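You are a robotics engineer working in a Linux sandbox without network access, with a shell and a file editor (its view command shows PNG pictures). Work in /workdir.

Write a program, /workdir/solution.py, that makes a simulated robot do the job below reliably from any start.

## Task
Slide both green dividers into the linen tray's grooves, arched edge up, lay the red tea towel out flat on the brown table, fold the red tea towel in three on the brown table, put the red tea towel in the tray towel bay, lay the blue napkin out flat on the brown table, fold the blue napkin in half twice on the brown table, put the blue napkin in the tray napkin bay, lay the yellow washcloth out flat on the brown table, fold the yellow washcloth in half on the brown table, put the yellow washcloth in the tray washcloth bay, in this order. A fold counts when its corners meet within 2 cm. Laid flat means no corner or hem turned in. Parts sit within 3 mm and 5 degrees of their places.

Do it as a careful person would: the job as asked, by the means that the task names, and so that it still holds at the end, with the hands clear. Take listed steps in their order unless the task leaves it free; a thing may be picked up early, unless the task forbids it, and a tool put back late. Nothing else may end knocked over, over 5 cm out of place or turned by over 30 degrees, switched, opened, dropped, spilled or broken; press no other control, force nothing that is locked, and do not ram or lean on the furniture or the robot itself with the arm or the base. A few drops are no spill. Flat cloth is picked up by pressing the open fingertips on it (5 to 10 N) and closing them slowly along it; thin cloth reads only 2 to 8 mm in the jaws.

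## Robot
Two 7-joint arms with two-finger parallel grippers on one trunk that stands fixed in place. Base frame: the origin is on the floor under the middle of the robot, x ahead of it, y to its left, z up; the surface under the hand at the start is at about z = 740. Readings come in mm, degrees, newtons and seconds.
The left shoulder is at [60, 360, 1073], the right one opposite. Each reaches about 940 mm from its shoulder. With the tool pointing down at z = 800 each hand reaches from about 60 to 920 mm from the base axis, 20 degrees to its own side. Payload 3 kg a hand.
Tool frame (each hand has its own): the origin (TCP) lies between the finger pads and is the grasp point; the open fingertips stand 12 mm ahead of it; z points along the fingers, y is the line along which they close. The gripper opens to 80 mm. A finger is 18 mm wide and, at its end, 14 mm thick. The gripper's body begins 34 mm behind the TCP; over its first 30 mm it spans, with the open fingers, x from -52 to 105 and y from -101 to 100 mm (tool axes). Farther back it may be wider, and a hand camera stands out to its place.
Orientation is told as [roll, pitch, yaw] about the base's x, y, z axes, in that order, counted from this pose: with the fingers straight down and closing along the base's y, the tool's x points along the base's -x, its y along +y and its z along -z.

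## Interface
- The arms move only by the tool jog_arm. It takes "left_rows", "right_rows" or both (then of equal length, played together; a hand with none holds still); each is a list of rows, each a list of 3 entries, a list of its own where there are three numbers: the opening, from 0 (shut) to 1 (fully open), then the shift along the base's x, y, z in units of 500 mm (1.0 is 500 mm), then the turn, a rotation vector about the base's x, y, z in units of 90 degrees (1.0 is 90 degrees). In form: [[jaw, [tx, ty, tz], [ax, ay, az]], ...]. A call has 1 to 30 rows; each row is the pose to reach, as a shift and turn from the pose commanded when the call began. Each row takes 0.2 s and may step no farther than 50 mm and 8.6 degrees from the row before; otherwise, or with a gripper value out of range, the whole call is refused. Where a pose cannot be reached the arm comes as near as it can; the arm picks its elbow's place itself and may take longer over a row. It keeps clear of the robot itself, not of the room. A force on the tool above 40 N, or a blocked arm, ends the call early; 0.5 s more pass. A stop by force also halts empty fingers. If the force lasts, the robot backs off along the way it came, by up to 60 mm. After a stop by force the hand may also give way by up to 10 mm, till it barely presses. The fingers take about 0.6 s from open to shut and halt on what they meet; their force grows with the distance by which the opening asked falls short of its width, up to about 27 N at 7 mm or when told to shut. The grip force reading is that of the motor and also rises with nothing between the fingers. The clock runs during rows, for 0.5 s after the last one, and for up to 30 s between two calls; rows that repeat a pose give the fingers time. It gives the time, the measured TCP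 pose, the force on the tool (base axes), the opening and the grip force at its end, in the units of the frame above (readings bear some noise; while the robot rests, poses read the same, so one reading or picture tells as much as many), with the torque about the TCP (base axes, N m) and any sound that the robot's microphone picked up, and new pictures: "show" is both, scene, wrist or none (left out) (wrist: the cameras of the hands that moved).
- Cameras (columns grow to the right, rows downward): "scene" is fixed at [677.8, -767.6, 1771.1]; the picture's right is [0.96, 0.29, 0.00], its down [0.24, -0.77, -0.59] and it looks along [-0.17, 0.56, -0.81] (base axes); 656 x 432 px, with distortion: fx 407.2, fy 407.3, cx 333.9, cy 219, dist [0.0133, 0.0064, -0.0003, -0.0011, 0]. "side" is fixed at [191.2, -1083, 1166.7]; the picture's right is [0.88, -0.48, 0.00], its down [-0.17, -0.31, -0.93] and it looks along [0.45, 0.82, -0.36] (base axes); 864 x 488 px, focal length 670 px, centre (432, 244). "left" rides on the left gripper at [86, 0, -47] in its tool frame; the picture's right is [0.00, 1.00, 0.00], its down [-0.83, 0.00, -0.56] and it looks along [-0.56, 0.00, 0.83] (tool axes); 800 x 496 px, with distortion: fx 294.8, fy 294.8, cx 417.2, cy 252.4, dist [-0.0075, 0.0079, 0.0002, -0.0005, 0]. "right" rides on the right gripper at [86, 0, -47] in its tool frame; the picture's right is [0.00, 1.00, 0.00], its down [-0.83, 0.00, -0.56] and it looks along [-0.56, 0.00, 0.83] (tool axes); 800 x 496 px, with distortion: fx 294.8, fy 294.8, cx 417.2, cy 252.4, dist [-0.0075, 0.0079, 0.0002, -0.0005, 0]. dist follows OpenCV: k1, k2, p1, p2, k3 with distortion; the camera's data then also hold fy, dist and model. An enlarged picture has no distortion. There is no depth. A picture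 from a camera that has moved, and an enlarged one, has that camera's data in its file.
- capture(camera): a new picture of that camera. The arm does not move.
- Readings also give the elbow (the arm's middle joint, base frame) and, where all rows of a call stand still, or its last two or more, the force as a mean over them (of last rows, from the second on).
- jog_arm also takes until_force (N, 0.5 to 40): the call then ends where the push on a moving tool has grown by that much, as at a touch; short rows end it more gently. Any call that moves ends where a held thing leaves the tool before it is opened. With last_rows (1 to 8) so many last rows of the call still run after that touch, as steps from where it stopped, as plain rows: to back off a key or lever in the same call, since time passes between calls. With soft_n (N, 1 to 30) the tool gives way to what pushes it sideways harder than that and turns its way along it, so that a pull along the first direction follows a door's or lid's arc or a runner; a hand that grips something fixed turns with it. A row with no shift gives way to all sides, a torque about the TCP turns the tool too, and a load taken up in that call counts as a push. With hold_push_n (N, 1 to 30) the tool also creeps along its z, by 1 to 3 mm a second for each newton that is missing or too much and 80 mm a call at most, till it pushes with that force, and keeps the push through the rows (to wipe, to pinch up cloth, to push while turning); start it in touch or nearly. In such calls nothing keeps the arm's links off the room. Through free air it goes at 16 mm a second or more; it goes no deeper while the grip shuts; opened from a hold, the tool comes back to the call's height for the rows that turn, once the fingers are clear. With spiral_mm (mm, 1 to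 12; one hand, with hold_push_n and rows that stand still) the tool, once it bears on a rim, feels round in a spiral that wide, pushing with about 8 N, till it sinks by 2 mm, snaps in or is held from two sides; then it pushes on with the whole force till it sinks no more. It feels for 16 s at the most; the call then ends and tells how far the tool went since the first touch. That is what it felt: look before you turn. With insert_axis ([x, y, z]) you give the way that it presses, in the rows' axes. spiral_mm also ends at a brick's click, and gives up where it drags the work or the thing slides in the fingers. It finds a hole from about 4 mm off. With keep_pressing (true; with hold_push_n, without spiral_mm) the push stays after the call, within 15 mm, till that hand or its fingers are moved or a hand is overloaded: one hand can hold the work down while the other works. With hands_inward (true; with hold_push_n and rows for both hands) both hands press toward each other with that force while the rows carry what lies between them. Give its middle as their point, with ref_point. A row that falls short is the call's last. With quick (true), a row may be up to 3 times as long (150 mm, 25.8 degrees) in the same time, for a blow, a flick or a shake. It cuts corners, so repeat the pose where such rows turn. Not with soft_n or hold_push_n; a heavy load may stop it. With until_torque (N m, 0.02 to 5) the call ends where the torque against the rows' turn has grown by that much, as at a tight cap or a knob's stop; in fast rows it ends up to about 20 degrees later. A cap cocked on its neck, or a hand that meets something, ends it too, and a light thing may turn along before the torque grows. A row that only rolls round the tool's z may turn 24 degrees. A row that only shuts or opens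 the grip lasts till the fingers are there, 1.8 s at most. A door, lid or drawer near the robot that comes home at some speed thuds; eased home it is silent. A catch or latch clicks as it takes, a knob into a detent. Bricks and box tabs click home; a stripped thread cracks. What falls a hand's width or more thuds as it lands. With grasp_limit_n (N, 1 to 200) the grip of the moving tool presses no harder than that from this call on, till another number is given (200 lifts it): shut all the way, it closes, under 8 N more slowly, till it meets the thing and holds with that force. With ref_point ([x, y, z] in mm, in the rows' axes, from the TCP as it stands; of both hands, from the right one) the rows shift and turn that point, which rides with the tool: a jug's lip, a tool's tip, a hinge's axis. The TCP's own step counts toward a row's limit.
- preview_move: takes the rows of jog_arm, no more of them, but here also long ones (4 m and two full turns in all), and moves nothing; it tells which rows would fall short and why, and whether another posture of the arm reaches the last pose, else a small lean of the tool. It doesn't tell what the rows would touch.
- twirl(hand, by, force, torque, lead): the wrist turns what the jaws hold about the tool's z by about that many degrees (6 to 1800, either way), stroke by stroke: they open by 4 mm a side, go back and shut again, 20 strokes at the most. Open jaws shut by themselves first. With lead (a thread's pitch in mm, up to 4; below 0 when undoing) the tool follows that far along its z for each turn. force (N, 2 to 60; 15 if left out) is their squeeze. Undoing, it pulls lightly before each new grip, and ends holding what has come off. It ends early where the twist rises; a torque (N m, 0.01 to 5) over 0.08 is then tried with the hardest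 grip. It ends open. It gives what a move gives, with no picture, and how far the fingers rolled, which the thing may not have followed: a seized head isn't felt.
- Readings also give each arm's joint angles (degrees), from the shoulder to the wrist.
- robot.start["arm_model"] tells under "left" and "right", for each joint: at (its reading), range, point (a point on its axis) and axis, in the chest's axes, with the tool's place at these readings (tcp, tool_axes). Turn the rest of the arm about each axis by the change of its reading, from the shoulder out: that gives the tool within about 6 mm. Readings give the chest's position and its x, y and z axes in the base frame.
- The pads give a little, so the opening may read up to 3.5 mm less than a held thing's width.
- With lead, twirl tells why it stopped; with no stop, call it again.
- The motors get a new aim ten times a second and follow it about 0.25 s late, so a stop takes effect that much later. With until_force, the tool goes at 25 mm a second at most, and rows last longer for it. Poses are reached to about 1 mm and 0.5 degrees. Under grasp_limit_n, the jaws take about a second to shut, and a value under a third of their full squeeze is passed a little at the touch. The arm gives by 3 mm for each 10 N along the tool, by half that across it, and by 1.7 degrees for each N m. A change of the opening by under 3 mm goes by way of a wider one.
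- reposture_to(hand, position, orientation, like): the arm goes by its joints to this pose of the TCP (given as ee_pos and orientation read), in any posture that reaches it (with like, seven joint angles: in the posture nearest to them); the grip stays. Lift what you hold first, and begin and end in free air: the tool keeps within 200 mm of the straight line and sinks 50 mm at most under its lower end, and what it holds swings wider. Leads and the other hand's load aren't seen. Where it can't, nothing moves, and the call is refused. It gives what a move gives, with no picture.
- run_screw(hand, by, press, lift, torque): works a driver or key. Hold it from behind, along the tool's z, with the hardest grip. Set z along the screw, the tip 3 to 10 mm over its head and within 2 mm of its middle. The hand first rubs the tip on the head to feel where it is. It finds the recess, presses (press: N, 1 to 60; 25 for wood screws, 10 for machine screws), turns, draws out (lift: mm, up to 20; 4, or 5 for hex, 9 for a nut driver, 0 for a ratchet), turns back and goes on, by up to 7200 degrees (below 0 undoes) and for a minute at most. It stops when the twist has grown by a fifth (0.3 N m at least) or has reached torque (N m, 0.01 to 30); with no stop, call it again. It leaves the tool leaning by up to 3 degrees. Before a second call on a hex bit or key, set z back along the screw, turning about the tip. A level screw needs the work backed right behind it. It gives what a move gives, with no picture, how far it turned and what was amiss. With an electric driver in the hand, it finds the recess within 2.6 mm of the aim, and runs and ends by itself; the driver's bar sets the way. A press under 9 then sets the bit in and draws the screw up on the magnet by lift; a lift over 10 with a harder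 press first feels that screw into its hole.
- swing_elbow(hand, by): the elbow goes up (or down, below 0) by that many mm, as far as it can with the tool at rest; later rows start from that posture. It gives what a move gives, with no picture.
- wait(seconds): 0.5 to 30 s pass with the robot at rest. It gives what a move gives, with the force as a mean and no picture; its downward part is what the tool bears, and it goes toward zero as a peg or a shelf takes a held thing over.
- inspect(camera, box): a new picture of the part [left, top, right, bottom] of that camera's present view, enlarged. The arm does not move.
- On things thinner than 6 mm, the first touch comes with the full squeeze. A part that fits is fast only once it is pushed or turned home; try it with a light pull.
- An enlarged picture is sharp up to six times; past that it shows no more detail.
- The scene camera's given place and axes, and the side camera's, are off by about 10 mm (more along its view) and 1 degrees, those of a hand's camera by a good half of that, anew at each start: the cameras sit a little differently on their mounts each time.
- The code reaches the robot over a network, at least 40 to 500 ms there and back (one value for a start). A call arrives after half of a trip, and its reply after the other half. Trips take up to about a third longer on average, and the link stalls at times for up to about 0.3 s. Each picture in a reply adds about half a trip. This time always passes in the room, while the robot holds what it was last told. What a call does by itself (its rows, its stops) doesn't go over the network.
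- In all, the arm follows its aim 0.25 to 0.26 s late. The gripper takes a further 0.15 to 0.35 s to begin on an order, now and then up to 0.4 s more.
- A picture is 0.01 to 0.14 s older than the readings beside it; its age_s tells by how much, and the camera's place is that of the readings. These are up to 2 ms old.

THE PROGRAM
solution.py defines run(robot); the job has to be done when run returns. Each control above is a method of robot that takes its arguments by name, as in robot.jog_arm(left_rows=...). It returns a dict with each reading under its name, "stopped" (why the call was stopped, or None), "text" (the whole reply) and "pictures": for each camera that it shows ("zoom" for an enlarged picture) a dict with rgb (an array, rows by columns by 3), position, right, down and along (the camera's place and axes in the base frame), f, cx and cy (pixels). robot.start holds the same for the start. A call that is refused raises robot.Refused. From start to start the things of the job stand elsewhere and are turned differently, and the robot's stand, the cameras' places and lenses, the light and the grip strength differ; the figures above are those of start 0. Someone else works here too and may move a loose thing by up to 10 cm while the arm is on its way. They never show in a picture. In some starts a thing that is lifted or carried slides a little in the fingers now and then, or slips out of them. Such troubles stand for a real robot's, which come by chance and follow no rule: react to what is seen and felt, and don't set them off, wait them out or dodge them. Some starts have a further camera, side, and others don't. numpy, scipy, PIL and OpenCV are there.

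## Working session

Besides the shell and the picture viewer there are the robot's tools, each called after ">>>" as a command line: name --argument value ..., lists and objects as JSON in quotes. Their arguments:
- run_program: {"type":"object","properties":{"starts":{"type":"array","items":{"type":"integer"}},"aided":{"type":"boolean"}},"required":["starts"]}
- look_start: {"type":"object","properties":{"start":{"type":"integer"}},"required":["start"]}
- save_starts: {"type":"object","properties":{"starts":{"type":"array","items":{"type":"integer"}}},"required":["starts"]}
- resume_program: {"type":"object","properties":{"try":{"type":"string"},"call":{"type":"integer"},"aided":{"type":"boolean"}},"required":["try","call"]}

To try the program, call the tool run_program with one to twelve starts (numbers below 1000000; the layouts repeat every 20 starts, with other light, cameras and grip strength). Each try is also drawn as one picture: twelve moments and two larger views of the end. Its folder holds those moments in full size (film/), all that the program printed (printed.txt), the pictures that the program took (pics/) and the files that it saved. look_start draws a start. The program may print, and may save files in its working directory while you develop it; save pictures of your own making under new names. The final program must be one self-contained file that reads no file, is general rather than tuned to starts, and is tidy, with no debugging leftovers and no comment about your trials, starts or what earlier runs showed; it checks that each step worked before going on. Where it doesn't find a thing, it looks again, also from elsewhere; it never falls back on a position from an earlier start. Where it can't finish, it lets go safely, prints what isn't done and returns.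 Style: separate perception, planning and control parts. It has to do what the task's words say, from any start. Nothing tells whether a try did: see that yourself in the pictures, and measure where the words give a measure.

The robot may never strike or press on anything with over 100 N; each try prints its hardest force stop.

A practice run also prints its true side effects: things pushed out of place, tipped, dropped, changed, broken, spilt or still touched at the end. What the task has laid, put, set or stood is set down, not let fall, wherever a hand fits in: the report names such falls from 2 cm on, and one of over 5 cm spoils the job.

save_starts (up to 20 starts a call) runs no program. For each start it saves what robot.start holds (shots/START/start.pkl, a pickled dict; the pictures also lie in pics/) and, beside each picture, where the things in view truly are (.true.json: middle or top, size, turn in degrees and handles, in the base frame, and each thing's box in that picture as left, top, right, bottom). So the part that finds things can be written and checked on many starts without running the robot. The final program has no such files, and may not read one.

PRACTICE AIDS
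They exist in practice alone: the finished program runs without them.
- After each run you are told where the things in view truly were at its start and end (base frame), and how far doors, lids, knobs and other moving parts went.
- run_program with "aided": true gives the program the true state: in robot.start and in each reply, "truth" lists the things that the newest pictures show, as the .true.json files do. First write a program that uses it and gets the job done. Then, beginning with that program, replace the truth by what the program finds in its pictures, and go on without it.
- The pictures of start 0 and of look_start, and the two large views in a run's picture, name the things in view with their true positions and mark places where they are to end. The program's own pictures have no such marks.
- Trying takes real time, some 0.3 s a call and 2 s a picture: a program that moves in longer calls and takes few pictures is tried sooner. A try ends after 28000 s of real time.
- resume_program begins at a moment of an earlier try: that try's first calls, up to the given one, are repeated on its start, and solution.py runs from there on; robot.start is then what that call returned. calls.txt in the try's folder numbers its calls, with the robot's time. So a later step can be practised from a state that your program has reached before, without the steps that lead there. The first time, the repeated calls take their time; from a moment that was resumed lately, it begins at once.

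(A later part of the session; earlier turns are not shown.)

View /workdir/v/a.png

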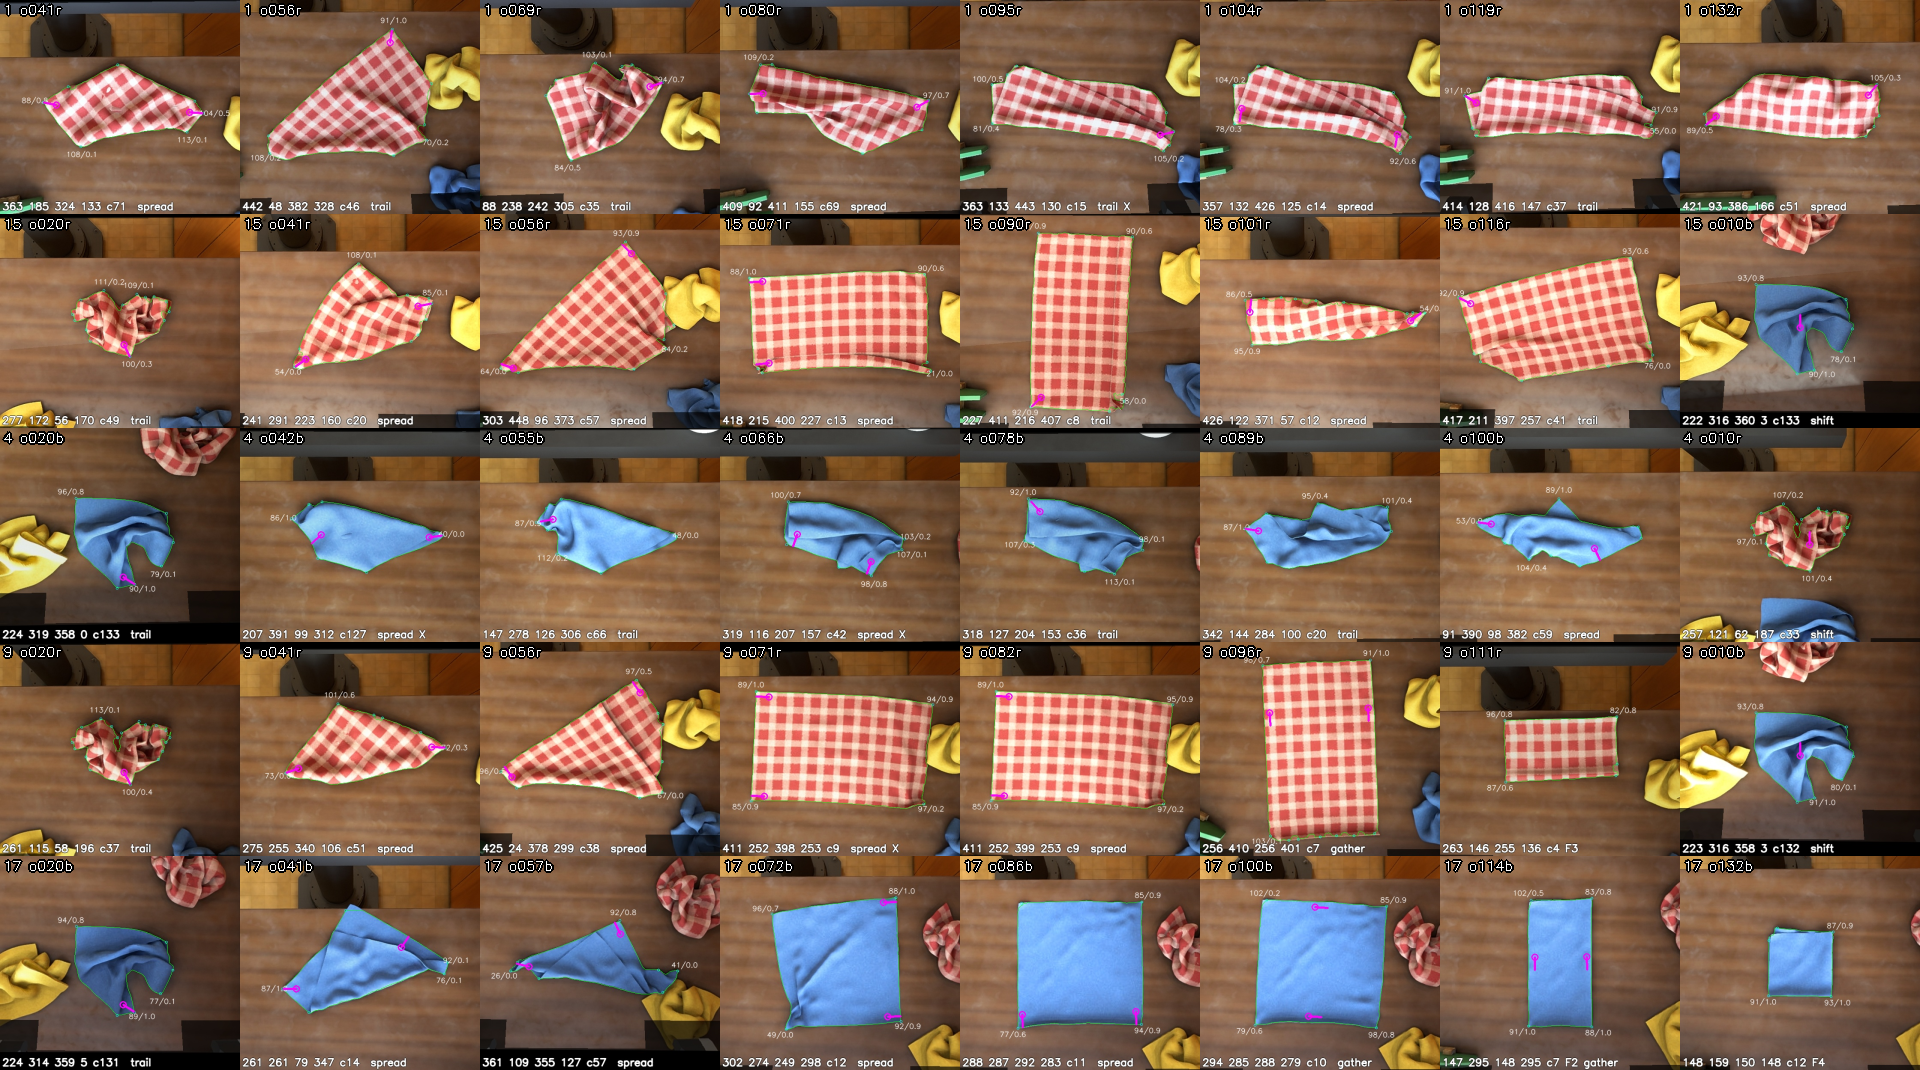

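```bash
cd /workdir; wc -l src/*.py dev/xc.py dev/x15.py; cat src/j_cloth.py
```

```text
   123 src/a_base.py
   141 src/b_camera.py
   214 src/c_rigid.py
   160 src/d_cloth.py
   185 src/e_plan.py
   371 src/f_cloth_plan.py
   162 src/g_arms.py
    73 src/h_scene.py
   188 src/i_dividers.py
   275 src/j_cloth.py
   152 src/k_linen.py
    20 src/z_job.py
    46 dev/xc.py
    24 dev/x15.py
  2134 total

# ======================================================================================
# Control: handling cloth
# ======================================================================================

ASIDE = {"left": Pose(vec(330, 470, 1120), tool(-90)), "right": Pose(vec(400, -380, 1050), tool(60))}


class ClothHands:
    """The elementary moves on cloth: look, pinch, let go, trail, spread, turn over and lay in."""

    TAUT, STROKE = 8.0, 45.0

    def __init__(self, arms, scene):
        self.arms, self.scene, self.z = arms, scene, scene.table_z
        self.places, self.misses = {}, 0

    # Looking.

    def outline_in(self, view, cloth, around):
        plan = Plan(view, around, 430, self.z + cloth.thick + 1)
        x, y = np.moveaxis(plan.xy, -1, 0)
        area = (x > self.scene.near_x + 3) & (x < self.scene.near_x + 690) & (y < self.scene.wall_y - 4)
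        mask = cloth_mask(plan, cloth.colour, area & (y > self.scene.tray.middle[1] + TRAY_WIDTH / 2 + 12),
                          np.linalg.norm(plan.xy - self.scene.rest_at, axis=2) < 0.7 * REST_LENGTH)
        return None if mask is None else Outline(plan, mask)

    def view_of(self, spot, yaw=0):
        hand = "left" if spot[1] > -60 else "right"
        target = lifted((spot[0], min(spot[1], self.scene.wall_y - 190)), self.z)
        pose = viewpoint(target + 110 * lifted(toward(yaw), 0), 500, yaw, 24)
        if not feasible(hand, pose):
            pose = overhead(hand, target, 500, yaw, 20)
        self.clear_for([hand])
        return self.arms.view_from(hand, pose, 0.95)

    def look(self, cloth):
        """The cloth's whole outline, from above where it was last seen or put, or else elsewhere."""
        near = self.scene.near_x
        spot, others = self.places[cloth], [vec(near + 200, 100), vec(near + 380, 380), vec(near + 250, -200)]
        for attempt in range(7):
            outline = self.outline_in(self.view_of(spot, -90 * (attempt % 3 == 2)), cloth, spot)
            if outline and not outline.cut_off:
                self.places[cloth] = outline.centre
                return outline
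            spot = outline.box().mean(0) if outline else others[attempt % 3]
        raise Unfinished(f"the {cloth.name} was not found")

    def look_in_bay(self, cloth):
        """Measures the tray anew; the outline of the cloth if it lies in or on its bay, else None."""
        scene, index = self.scene, CLOTHS.index(cloth)
        self.clear_for(["right"])
        view = scene.view_tray(lambda tray: tray.bay(index), 300, 0.72)
        plan = Plan(view, scene.tray.bay(index), 200, self.z + TRAY_FLOOR + cloth.folds[-1].layers * cloth.thick + 5)
        mask = bay_mask(plan, cloth.colour, (abs(scene.tray.local(plan.xy)) < (TRAY_LENGTH / 2 + 10, 165)).all(-1))
        return None if mask is None else Outline(plan, mask)

    # Holding.

    def clear_for(self, hands):
        """Sends an idle hand out of the way."""
        for hand in HANDS:
            if hand not in hands and not self.arms.fly(hand, ASIDE[hand]):
                self.arms.go(hand, ASIDE[hand])

    def hover(self, grips):
        """Brings the hands over their pinches, a little apart and the farther one first."""
        middle = np.mean([grip.pose.at for grip in grips.values()], axis=0)
        poses = {hand: leaning(hand, Pose(grip.pose.at + 45 * unit(grip.pose.at - middle) + 130 * UP, grip.pose.axes))
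                 for hand, grip in sorted(grips.items(), key=lambda item: -item[1].pose.at[0])}
        for busy in (grips, ()):
            self.clear_for(busy)
            if all(self.arms.fly(hand, pose) for hand, pose in poses.items()):
                return True
        return False

    def holding(self, cloth, hands):
        return all(0.25 * cloth.thick + 0.7 < self.arms.width(hand) < 17 for hand in hands)

    def pinch(self, cloth, grips, nip=HEM_NIP, layers=1, gaps=(50, 9)):
        """Presses the fingertips down, by way of two gaps, and shuts them slowly; True if they hold."""
        arms, width, heights = self.arms, nip.opening, dict.fromkeys(grips, layers * cloth.thick + gaps[1])

        def stage(placed, asked, higher=0.0):
            return {hand: Step(*raised(closing_pose(grip, nip, placed), heights[hand] + higher), asked)
                    for hand, grip in grips.items()}

        def press(steps):
            done = arms.move(in_step(*itertools.starmap(stage, steps)), hold_push_n=nip.press, insert_axis=[0, 0, -1])
            heights.update({hand: arms.aim[hand].at[2] - closing_pose(grip, nip, min(map(arms.width, grips))).at[2]
                            for hand, grip in grips.items()})
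            return done

        if not arms.move(in_step(stage(width, width, gaps[0] - gaps[1]), stage(width, width)), step=36, hold=1):
            self.let_go(grips)
            return False
        steps = [(width, width)] * 4
        for _ in range(6):
            if press(steps + closing_steps(nip, width)):
                break
            steps, width = [], min(map(arms.width, grips))
        if self.holding(cloth, grips):
            self.misses = 0
            return True
        self.misses += 1
        if nip.drift:
            # Opening under pressure draws the ridge flat again.
            press([*closing_steps(nip, nip.opening)[::-1], *[(nip.opening, nip.opening)] * 3])
        self.let_go(grips, opening=max(nip.opening, 34))
        return False

    def gather(self, cloth, grips, fold):
        """Pinches up the ridge for a fold; the grips as they then stand, or None.

        The fingers take only the upper of two layers. The lower one follows into a ridge that is
        drawn up, and a second pinch at the ridge's foot holds both.
        """
        if not self.pinch(cloth, grips, fold.nip, fold.layers // 2):
            return None
        if not fold.draw:
            return grips
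        drawn = {hand: [raised(self.arms.aim[hand], fold.draw + 2)] for hand in grips}
        if not self.arms.move(drawn, step=8, hold=1):
            self.arms.move(drawn, step=8, hold=1)
        self.arms.move({hand: [Step(opening=FOOT_NIP.opening)] for hand in grips}, hold=1)
        grips = {hand: narrowed(grip, fold.nip.bite - FOOT_NIP.bite) for hand, grip in grips.items()}
        return grips if self.pinch(cloth, grips, FOOT_NIP, fold.layers // 2, (4, 4)) else None

    def let_go(self, hands, stroke=(0, 0), opening=34):
        """Opens the fingers and rises; a stroke first brushes flat the hem that stood between them."""
        arms = self.arms
        arms.move({hand: [Step(opening=opening)] for hand in hands})
        beyond = {hand: Pose(arms.aim[hand].at + (*stroke, 0), arms.aim[hand].axes) for hand in hands}
        self.mark("open", hands)
        arms.move({hand: [leaning(hand, pose), leaning(hand, raised(pose, 25))] for hand, pose in beyond.items()}, step=14)
        arms.move({hand: [leaning(hand, raised(pose, 125))] for hand, pose in beyond.items()})

    def back_off(self, hands, way):
        """Opens the fingers by drawing the outer one away along a way, and rises."""
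        arms = self.arms
        arms.move({hand: [Step(arms.aim[hand].at + lifted(way, 0) * (width - arms.width(hand)) / 2, None, width)
                          for width in (12, 12, 20, 20, 28, 28, 40, 40, 40)] for hand in hands})
        self.mark("open", hands)
        arms.move({hand: [leaning(hand, raised(arms.aim[hand], 25))] for hand in hands}, step=14)
        arms.move({hand: [leaning(hand, raised(arms.aim[hand], 100))] for hand in hands})

    def carry(self, cloth, grips, stages, **options):
        """Takes pinched cloth through stages; if that fails, what is still held is put back."""
        arms = self.arms

        def held():
            return [arms.width(hand) > 0.7 for hand in grips]

        arms.tuck_elbow()
        if all(held()) and arms.move(in_step(*stages), **options) and all(held()):
            return True
        self.places[cloth] = np.mean([arms.aim[hand].at[:2] for hand in grips], axis=0)
        if any(held()):
            start, high = middle_of(grips), self.z + 0.65 * diagonal(cloth)
            above = {hand: leaning(hand, raised(arms.aim[hand], max(high - arms.aim[hand].at[2], 0))) for hand in grips}
            arms.move(in_step(above, carried(grips, start, high), carried(grips, start, self.z + 30)), step=40)
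            self.places[cloth] = start
        self.let_go(grips)
        return False

    # Moves.

    def shift(self, cloth, grips, spot):
        """Lifts a heap of cloth and puts it down at a spot."""
        (hand, grip), = grips.items()
        if not (self.hover(grips) and self.pinch(cloth, grips)):
            return False
        yaw, high = -90 if hand == "left" else 60, self.z + 0.7 * diagonal(cloth)
        path = [tip_pose(grip.pinch.at, high, tool(grip.yaw)), tip_pose(spot, high, tool(yaw)),
                tip_pose(spot, self.z + 25, tool(yaw))]
        if not self.carry(cloth, grips, [{hand: leaning(hand, pose)} for pose in path]):
            return False
        self.places[cloth] = spot
        self.let_go(grips)
        return True

    def trail(self, cloth, grips):
        """Lets the cloth hang from one pinch and draws it out along the table's near side."""
        (hand, grip), = grips.items()
        if not self.pinch(cloth, grips):
            return None
        length, way = diagonal(cloth), vec(0, 1 if hand == "left" else -1)
        middle = self.places[cloth] = vec(self.scene.near_x + 135, 90)
        end = middle + way * length / 2
        start = end - way * (length + 60)

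        def at(xy, height, yaw=-135 * way[1]):
            return {hand: leaning(hand, tip_pose(xy, self.z + height, tool(yaw)))}

        if not (self.carry(cloth, grips, [at(grip.pinch.at, 0.7 * length, grip.yaw), at(start, length + 15)], hold=3)
                and self.carry(cloth, grips, [at(start + 60 * way, length - 35), at(end - 35 * way, 28), at(end, 9)],
                               step=36)):
            return None
        self.let_go(grips)
        return {hand: end}

    def spread_stages(self, cloth, grips):
        """The poses that lift a cloth by two pinches, the middle of its laying place and its length there."""
        scene, (left, right) = self.scene, (grips[hand].pinch.at for hand in HANDS)
        span, bearing = size(left - right) + self.TAUT, 90 + (heading(left - right) + 90) % 360 - 180
        drop = cloth.length if span < 1.15 * cloth.width else cloth.width
        breadth = max(span + 14, cloth.width)
        place = vec(max(scene.near_x + 55, 345) + drop / 2,
                    min(scene.rest_y + 50 + breadth / 2, scene.wall_y - 240 - breadth / 2))
        eased = np.clip(bearing, 55, 125)
        swung = middle_of(grips) + abs(bearing - eased) / 70 * (vec(520, place[1]) - middle_of(grips))
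        return [pair_steps(grips, middle_of(grips), self.z + 18, span, bearing),
                pair_steps(grips, swung, self.z + 90, span, eased),
                pair_steps(grips, swung, self.z + 0.6 * drop, span, (eased + 90) / 2),
                pair_steps(grips, vec(400, place[1]), self.z + drop + 10, span)], place, drop

    def can_spread(self, cloth, grips):
        down = {hand: grip.pose for hand, grip in grips.items()}
        return self.hover(grips) and self.arms.can_move(in_step(down, *self.spread_stages(cloth, grips)[0]))

    def spread(self, cloth, grips, slack):
        """Lifts the cloth by two pinches, pulls them taut and draws it onto the table over its edge."""
        arms, (lift, place, drop) = self.arms, self.spread_stages(cloth, grips)
        hang, span = drop - BITE, lift[-1]["left"].at[1] - lift[-1]["right"].at[1]
        if not (self.pinch(cloth, grips) and self.carry(cloth, grips, lift, step=42)):
            return None
        if slack:
            arms.move(in_step(pair_steps(grips, vec(400, place[1]), self.z + drop + 10, span + slack)),
                      step=5, until_force=3)
            span = arms.pose("left").at[1] - arms.pose("right").at[1] - 2
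        end = place[0] + drop / 2 - BITE
        lay = [pair_steps(grips, vec(x, place[1]), self.z + height, span) for x, height in
               (*drawing_path(self.scene.near_x, hang, hang - 48, end), (end, cloth.thick + 4))]
        if not self.carry(cloth, grips, lay, step=32):
            return None
        self.mark("laid", grips)
        self.places[cloth] = place
        self.let_go(grips, (self.STROKE, 0), 24)
        return {hand: pose.at[:2] for hand, pose in lay[-1].items()}

    def drape(self, cloth, grips, fold, route):
        """Folds a pinched cloth: lets it hang from the hands and lays it down along a route."""
        swing = swing_to(grips, vec(*fold.way))
        gathered = middle_of(grips) + fold.nip.drift * fold.nip.opening * vec(*fold.way)
        lift = [carried(grips, gathered, self.z + height, 0, self.TAUT) for height in (22, 0.85 * route[0][1])]
        over = [carried(grips, gathered + share * (route[0][0] - gathered), self.z + route[0][1], share * swing, self.TAUT)
                for share in (0.25, 0.5, 0.75, 1)]
        lay = [carried(grips, spot, self.z + height, swing, self.TAUT) for spot, height in route]
        if not (self.carry(cloth, grips, lift, step=26) and self.carry(cloth, grips, over, step=26, hold=3)):
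            return False
        self.mark("hang", grips)
        if not self.carry(cloth, grips, lay[1:], step=20):
            return False
        self.mark("laid", grips)
        way = unit(route[-1][0] - route[-2][0])
        self.places[cloth] = route[-1][0] - 50 * way
        self.let_go(grips, (fold.nip.bite + fold.draw + 6) * way, 24)
        return True

    def lay_in(self, cloth, grips, depth):
        """Takes a pinched stack of this depth into its bay and lets it go there."""
        legs, way = stow_route(self.scene.tray, cloth, grips, depth)
        for leg in legs:
            stages = [carried(grips, spot, self.z + height, swing, self.TAUT) for spot, height, swing in leg]
            if not self.carry(cloth, grips, stages, step=18 if leg is legs[-1] else 27, hold=1):
                return False
            self.mark("leg", grips)
        if cloth.nip.drift:
            self.let_go(grips, 22 * way, 22)
        else:
            self.back_off(grips, way)
        return True

    def mark(self, what, hands):
        pass
```

```bash
cd /workdir; cat src/a_base.py src/k_linen.py src/z_job.py
```

```text
"""Fits the linen tray's two dividers, then spreads, folds and stows three cloths.

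Lengths are in mm, angles in degrees, places in the robot's base frame. The parts:
geometry, perception (pictures to poses and outlines), planning (poses and outlines to
grasps and paths), control (the arms) and the job that ties them together.
"""
import contextlib
import itertools
import math
from collections import namedtuple

import cv2
import numpy as np
from scipy import ndimage
from scipy.interpolate import BPoly
from scipy.optimize import least_squares
from scipy.spatial.transform import Rotation

# The robot.
HANDS = ("left", "right")
SHOULDER = {"left": (60.0, 360.0, 1073.0), "right": (60.0, -360.0, 1073.0)}
UPPER_ARM, FOREARM = 326.6, 392.8
ARM_LENGTH, ARM_FOLDED = 719.0, 235.0  # shoulder to wrist, at the most and at the least
WRIST_BACK, WRIST_ASIDE = 207.0, 88.0  # the wrist, from the TCP
FINGERTIP = 12.3                       # ahead of the TCP
FULL_OPENING = 80.0
CAMERA_AT = np.array([86.0, 0.0, -47.0])
CAMERA_ALONG = np.array([-0.559, 0.0, 0.829])
NOMINAL_TABLE = 740.0

# The tray and its dividers.
TRAY_LENGTH, TRAY_WIDTH = 580.0, 313.0
TRAY_RIM, TRAY_FLOOR = 45.0, 8.0       # above the table
GROOVE_AT, RIB_OUTSIDE = 98.0, 12.4    # from the tray's middle, from the groove's middle
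BAY_PITCH = 191.5
DIVIDER_THICK, DIVIDER_LENGTH, DIVIDER_HEIGHT = 10.0, 292.0, 52.0
ARCH_RUN, ARCH_RISE = 36.0, 15.0
REST_LENGTH, REST_WIDTH = 180.0, 80.0

# How the fingers shut on cloth: how far in from its border or a line the inner one starts, their
# opening, the inner one's share of the travel, the push on the table, how much lower the outer one
# stands and the opening at which they stop.
Nip = namedtuple("Nip", "bite opening drift press step shut", defaults=(0, 0))
HEM_NIP, LINE_NIP = Nip(30, 40, 0, 7), Nip(20, 40, 0.5, 7)
RIDGE_NIP, FOOT_NIP = Nip(18, 36, 0.5, 7, 0, 2.2), Nip(12, 24, 0.5, 2.5)
SPINE_NIP, STACK_NIP = Nip(46, 54, 0, 9, 2.5), Nip(46, 50, 0.5, 9)

# The cloths, in the order of their bays. For a fold the cloth is pinched along the line at a share
# of its extent from the side that lies farthest along a way, and laid down along that way; it is
# then so many layers thick and so long along x and y. A ridge of two layers is first drawn up so
# far and pinched anew. A cloth is stowed by the side that lies farthest along its handle, and is
# drawn into its bay along its lead.
Fold = namedtuple("Fold", "way share nip layers extent draw", defaults=(0,))
Cloth = namedtuple("Cloth", "name colour length width thick folds handle nip lead")
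TOWEL = Cloth("red tea towel", "red", 420.0, 252.0, 1.3,
              (Fold((1, 0), 0.672, LINE_NIP, 3, (140, 252)),), (1, 0), SPINE_NIP, (-1, 0))
NAPKIN = Cloth("blue napkin", "blue", 290.0, 290.0, 0.9,
               (Fold((0, 1), 0.503, LINE_NIP, 2, (290, 145)), Fold((1, 0), 0.506, RIDGE_NIP, 4, (145, 145), 26)),
               (1, 0), SPINE_NIP, (0, -1))
WASHCLOTH = Cloth("yellow washcloth", "yellow", 260.0, 260.0, 3.1,
                  (Fold((1, 0), 0.5, LINE_NIP, 2, (134, 262)),), (0, 1), STACK_NIP, (0, 1))
CLOTHS = (TOWEL, NAPKIN, WASHCLOTH)


class Unfinished(Exception):
    """A step could not be brought to its end."""


# ======================================================================================
# Geometry
# ======================================================================================

UP = np.array([0.0, 0.0, 1.0])
Pose = namedtuple("Pose", "at axes")


def vec(*values):
    return np.array(values, float)


def size(v):
    return float(np.linalg.norm(v))


def unit(v):
    return np.asarray(v, float) / max(size(v), 1e-9)


def lifted(xy, z):
    """The point or points with these x and y at height z."""
    xy = np.asarray(xy, float)[..., :2]
    return np.concatenate([xy, np.full(xy.shape[:-1] + (1,), float(z))], axis=-1)


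def heading(v):
    return math.degrees(math.atan2(v[1], v[0]))


def toward(angle):
    return vec(math.cos(math.radians(angle)), math.sin(math.radians(angle)))


def left_of(v):
    return vec(-v[1], v[0])


def cross2(a, b):
    return a[..., 0] * b[..., 1] - a[..., 1] * b[..., 0]


def turn(axis, angle):
    return Rotation.from_rotvec(unit(axis) * math.radians(angle)).as_matrix()


def angle_of(rotation):
    return math.degrees(Rotation.from_matrix(rotation).magnitude())


def tool(yaw=0.0, pitch=0.0, roll=0.0):
    """The tool's axes for an orientation as the robot tells it."""
    return (Rotation.from_euler("xyz", [roll, pitch, yaw], degrees=True).as_matrix()
            @ np.diag([-1.0, 1.0, -1.0]))


# ======================================================================================
# Control: one cloth from heap to bay
# ======================================================================================

class Linen:
    """Spreads, folds and stows the cloths, judging each move by a new look."""

    PATIENCE = 4200

    def __init__(self, arms, scene):
        self.arms, self.scene, self.z = arms, scene, scene.table_z
        self.hands = ClothHands(arms, scene)
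        self.waiting = list(CLOTHS)
        for cloth in CLOTHS:
            outline = self.hands.outline_in(scene.first_views["left"], cloth, SURVEY_AT["left"])
            self.hands.places[cloth] = outline.centre if outline else SURVEY_AT["left"][:2]

    def make_room(self, cloth):
        """Moves the cloths that wait their turn to free spots along the wall."""
        scene, places = self.scene, self.hands.places
        for other in self.waiting:
            for _ in range(3):
                free = [spot for spot in (vec(scene.near_x + run, scene.wall_y - 135) for run in (430, 160))
                        if all(size(spot - places[one]) > 200 for one in self.waiting if one is not other)]
                if other is cloth or not free or places[other][1] > scene.wall_y - 185:
                    break
                grip = plan_grip("left", heap_pinch(self.hands.look(other), vec(1, 0)), self.z)
                if grip:
                    self.hands.shift(other, {"left": grip}, free[0])

    def put_away(self, cloth):
        """Takes a cloth from heap to bay, beginning anew whenever a step has left it out of shape."""
        for attempt in range(12):
            outline = self.flatten(cloth, shake=attempt > 0)
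            for fold in cloth.folds:
                outline = outline and self.fold(cloth, outline, fold)
            if outline and self.stow(cloth, outline):
                self.waiting.remove(cloth)
                return
        raise Unfinished(f"the {cloth.name} would not stay folded")

    def flatten(self, cloth, shake):
        """The outline of the cloth lying flat; to shake out old folds it is first drawn by its top layer."""
        laid, tried, leeway = None, [], 0
        for count in range(30):
            if self.arms.reading["t"] > self.PATIENCE:
                break
            self.make_room(cloth)
            outline = self.hands.look(cloth)
            moves = opening_moves(outline, cloth, laid, tried, 8 * (self.hands.misses % 3))
            if shake and not count:
                moves.insert(0, heap_move(outline))
            elif is_flat(outline, cloth, leeway):
                return outline
            # Creases that outlast several spreads keep a corner or hem from lying quite straight.
            leeway = min(leeway + 1.5 * (coverage(outline, cloth) > 0.95), 6)
            laid = self.open_out(cloth, outline, moves, laid, tried)
        raise Unfinished(f"the {cloth.name} would not lie flat")

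    def open_out(self, cloth, outline, moves, laid, tried):
        """Makes the best move that the arms can manage; tells how it left the cloth."""
        hands = self.hands
        for move in moves:
            if any(pinch.at[1] > self.scene.wall_y - 125 or (pinch.at - 50 * pinch.inward)[0] < self.scene.near_x
                   for pinch in move.pinches):
                continue
            if move.kind == "trail":
                grips = plan_single(move.pinches[0], self.z)
                if not (grips and hands.hover(grips)):
                    continue
                spots = hands.trail(cloth, grips)
            else:
                slack = 70 if move.kind == "slant" else 0 if coverage(outline, cloth) > 0.85 and min(move.beliefs) > 0.3 else 35
                grips = next((grips for grips in plan_pairs(move.pinches, self.z)
                              if hands.can_spread(cloth, grips)), None)
                if not grips:
                    continue
                spots = hands.spread(cloth, grips, slack)
            tried.append((move.kind, np.mean([pinch.at for pinch in move.pinches], axis=0), outline.area))
            if not spots:
                return laid if hands.misses else None
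            beliefs = [next(belief for pinch, belief in zip(move.pinches, move.beliefs) if pinch is grip.pinch)
                       for grip in grips.values()]
            return Laid(move.kind, np.array([spots[hand] for hand in grips]), beliefs)
        raise Unfinished(f"the {cloth.name} lies out of reach")

    def fold(self, cloth, outline, fold):
        """Makes a fold; the new outline, or None if the cloth has to be spread again."""
        sides = Frame(outline).sides
        for _ in range(3):
            self.make_fold(cloth, outline, fold)
            outline = self.hands.look(cloth)
            if is_folded(outline, fold):
                return outline
            if abs(Frame(outline).sides - sides).max() > 12 or Frame(outline).cut.max() > 12:
                break
        return None

    def make_fold(self, cloth, outline, fold):
        frame = Frame(outline, fold.way)
        route = fold_route(self.scene, fold, frame)
        options = [grips for grips in plan_pairs(line_pinches(outline, frame, fold), self.z)
                   if not fold.way[1] or grips["left"].pinch.at[0] > grips["right"].pinch.at[0]]
        grips = next(filter(self.hands.hover, options), None)
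        grips = grips and self.hands.gather(cloth, grips, fold)
        if grips:
            self.hands.drape(cloth, grips, fold, route)

    def stow(self, cloth, outline):
        """Puts a folded cloth in its bay; False if it is back on the table and has to be spread again."""
        self.hands.look_in_bay(cloth)
        for _ in range(3):
            self.make_stow(cloth, outline)
            stowed = self.hands.look_in_bay(cloth)
            if stowed and is_folded(stowed, cloth.folds[-1]) and (
                    abs(self.scene.tray.local(stowed.points) - ((CLOTHS.index(cloth) - 1) * BAY_PITCH, 0)) < (97, 152)).all():
                return True
            if stowed:
                self.take_out(cloth, stowed)
                return False
            outline = self.hands.look(cloth)
            if not is_folded(outline, cloth.folds[-1]):
                break
        return False

    def take_out(self, cloth, outline):
        """Lifts a cloth from its bay, where the hand's body fits between the dividers, onto the table."""
        for _ in range(4):
            tray = self.scene.tray
            outward = tray.along * (1 if cloth is CLOTHS[-1] else -1)
            offset = outline.plan.xy - tray.bay(CLOTHS.index(cloth))
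            allowed = (abs(offset @ outward + 26) < 9) & (abs(offset @ tray.across) < 95)
            grip = (outline.mask & allowed).any() and plan_grip(
                "right", heap_pinch(outline, tray.across, allowed), self.z + TRAY_FLOOR, outward)
            if grip:
                self.hands.shift(cloth, {"right": grip}, vec(self.scene.near_x + 190, 100))
            outline = self.hands.look_in_bay(cloth)
            if not outline:
                return
        raise Unfinished(f"the {cloth.name} lies in the tray out of shape")

    def make_stow(self, cloth, outline):
        frame, deeper = Frame(outline, cloth.handle), cloth.nip.bite - BITE
        if frame.sides[2] > 200:
            options = plan_pairs(end_pinches(outline, *frame.tips[1:3], deeper), self.z)
        else:
            grip = plan_grip("right", middle_pinch(outline, *frame.tips[1:3], deeper), self.z, vec(-1, -1))
            options = [{"right": grip}] if grip else []
        grips = next(filter(self.hands.hover, options), None)
        if grips and self.hands.pinch(cloth, grips, cloth.nip, cloth.folds[-1].layers):
            self.hands.lay_in(cloth, grips, frame.sides[1::2].mean())


# ======================================================================================
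# The job
# ======================================================================================

def run(robot):
    arms, left_to_do = Arms(robot), ["fit the dividers", *(f"fold and stow the {cloth.name}" for cloth in CLOTHS)]
    try:
        scene = Scene(arms)
        scene.survey()
        arms.go("left", HOME["left"])
        DividerFitter(arms, scene).fit_both()
        left_to_do.pop(0)
        linen = Linen(arms, scene)
        for cloth in CLOTHS:
            linen.put_away(cloth)
            left_to_do.pop(0)
    except (Unfinished, robot.Refused) as trouble:
        print(f"Stopped: {trouble}. Not done: {'; '.join(left_to_do)}.")
```

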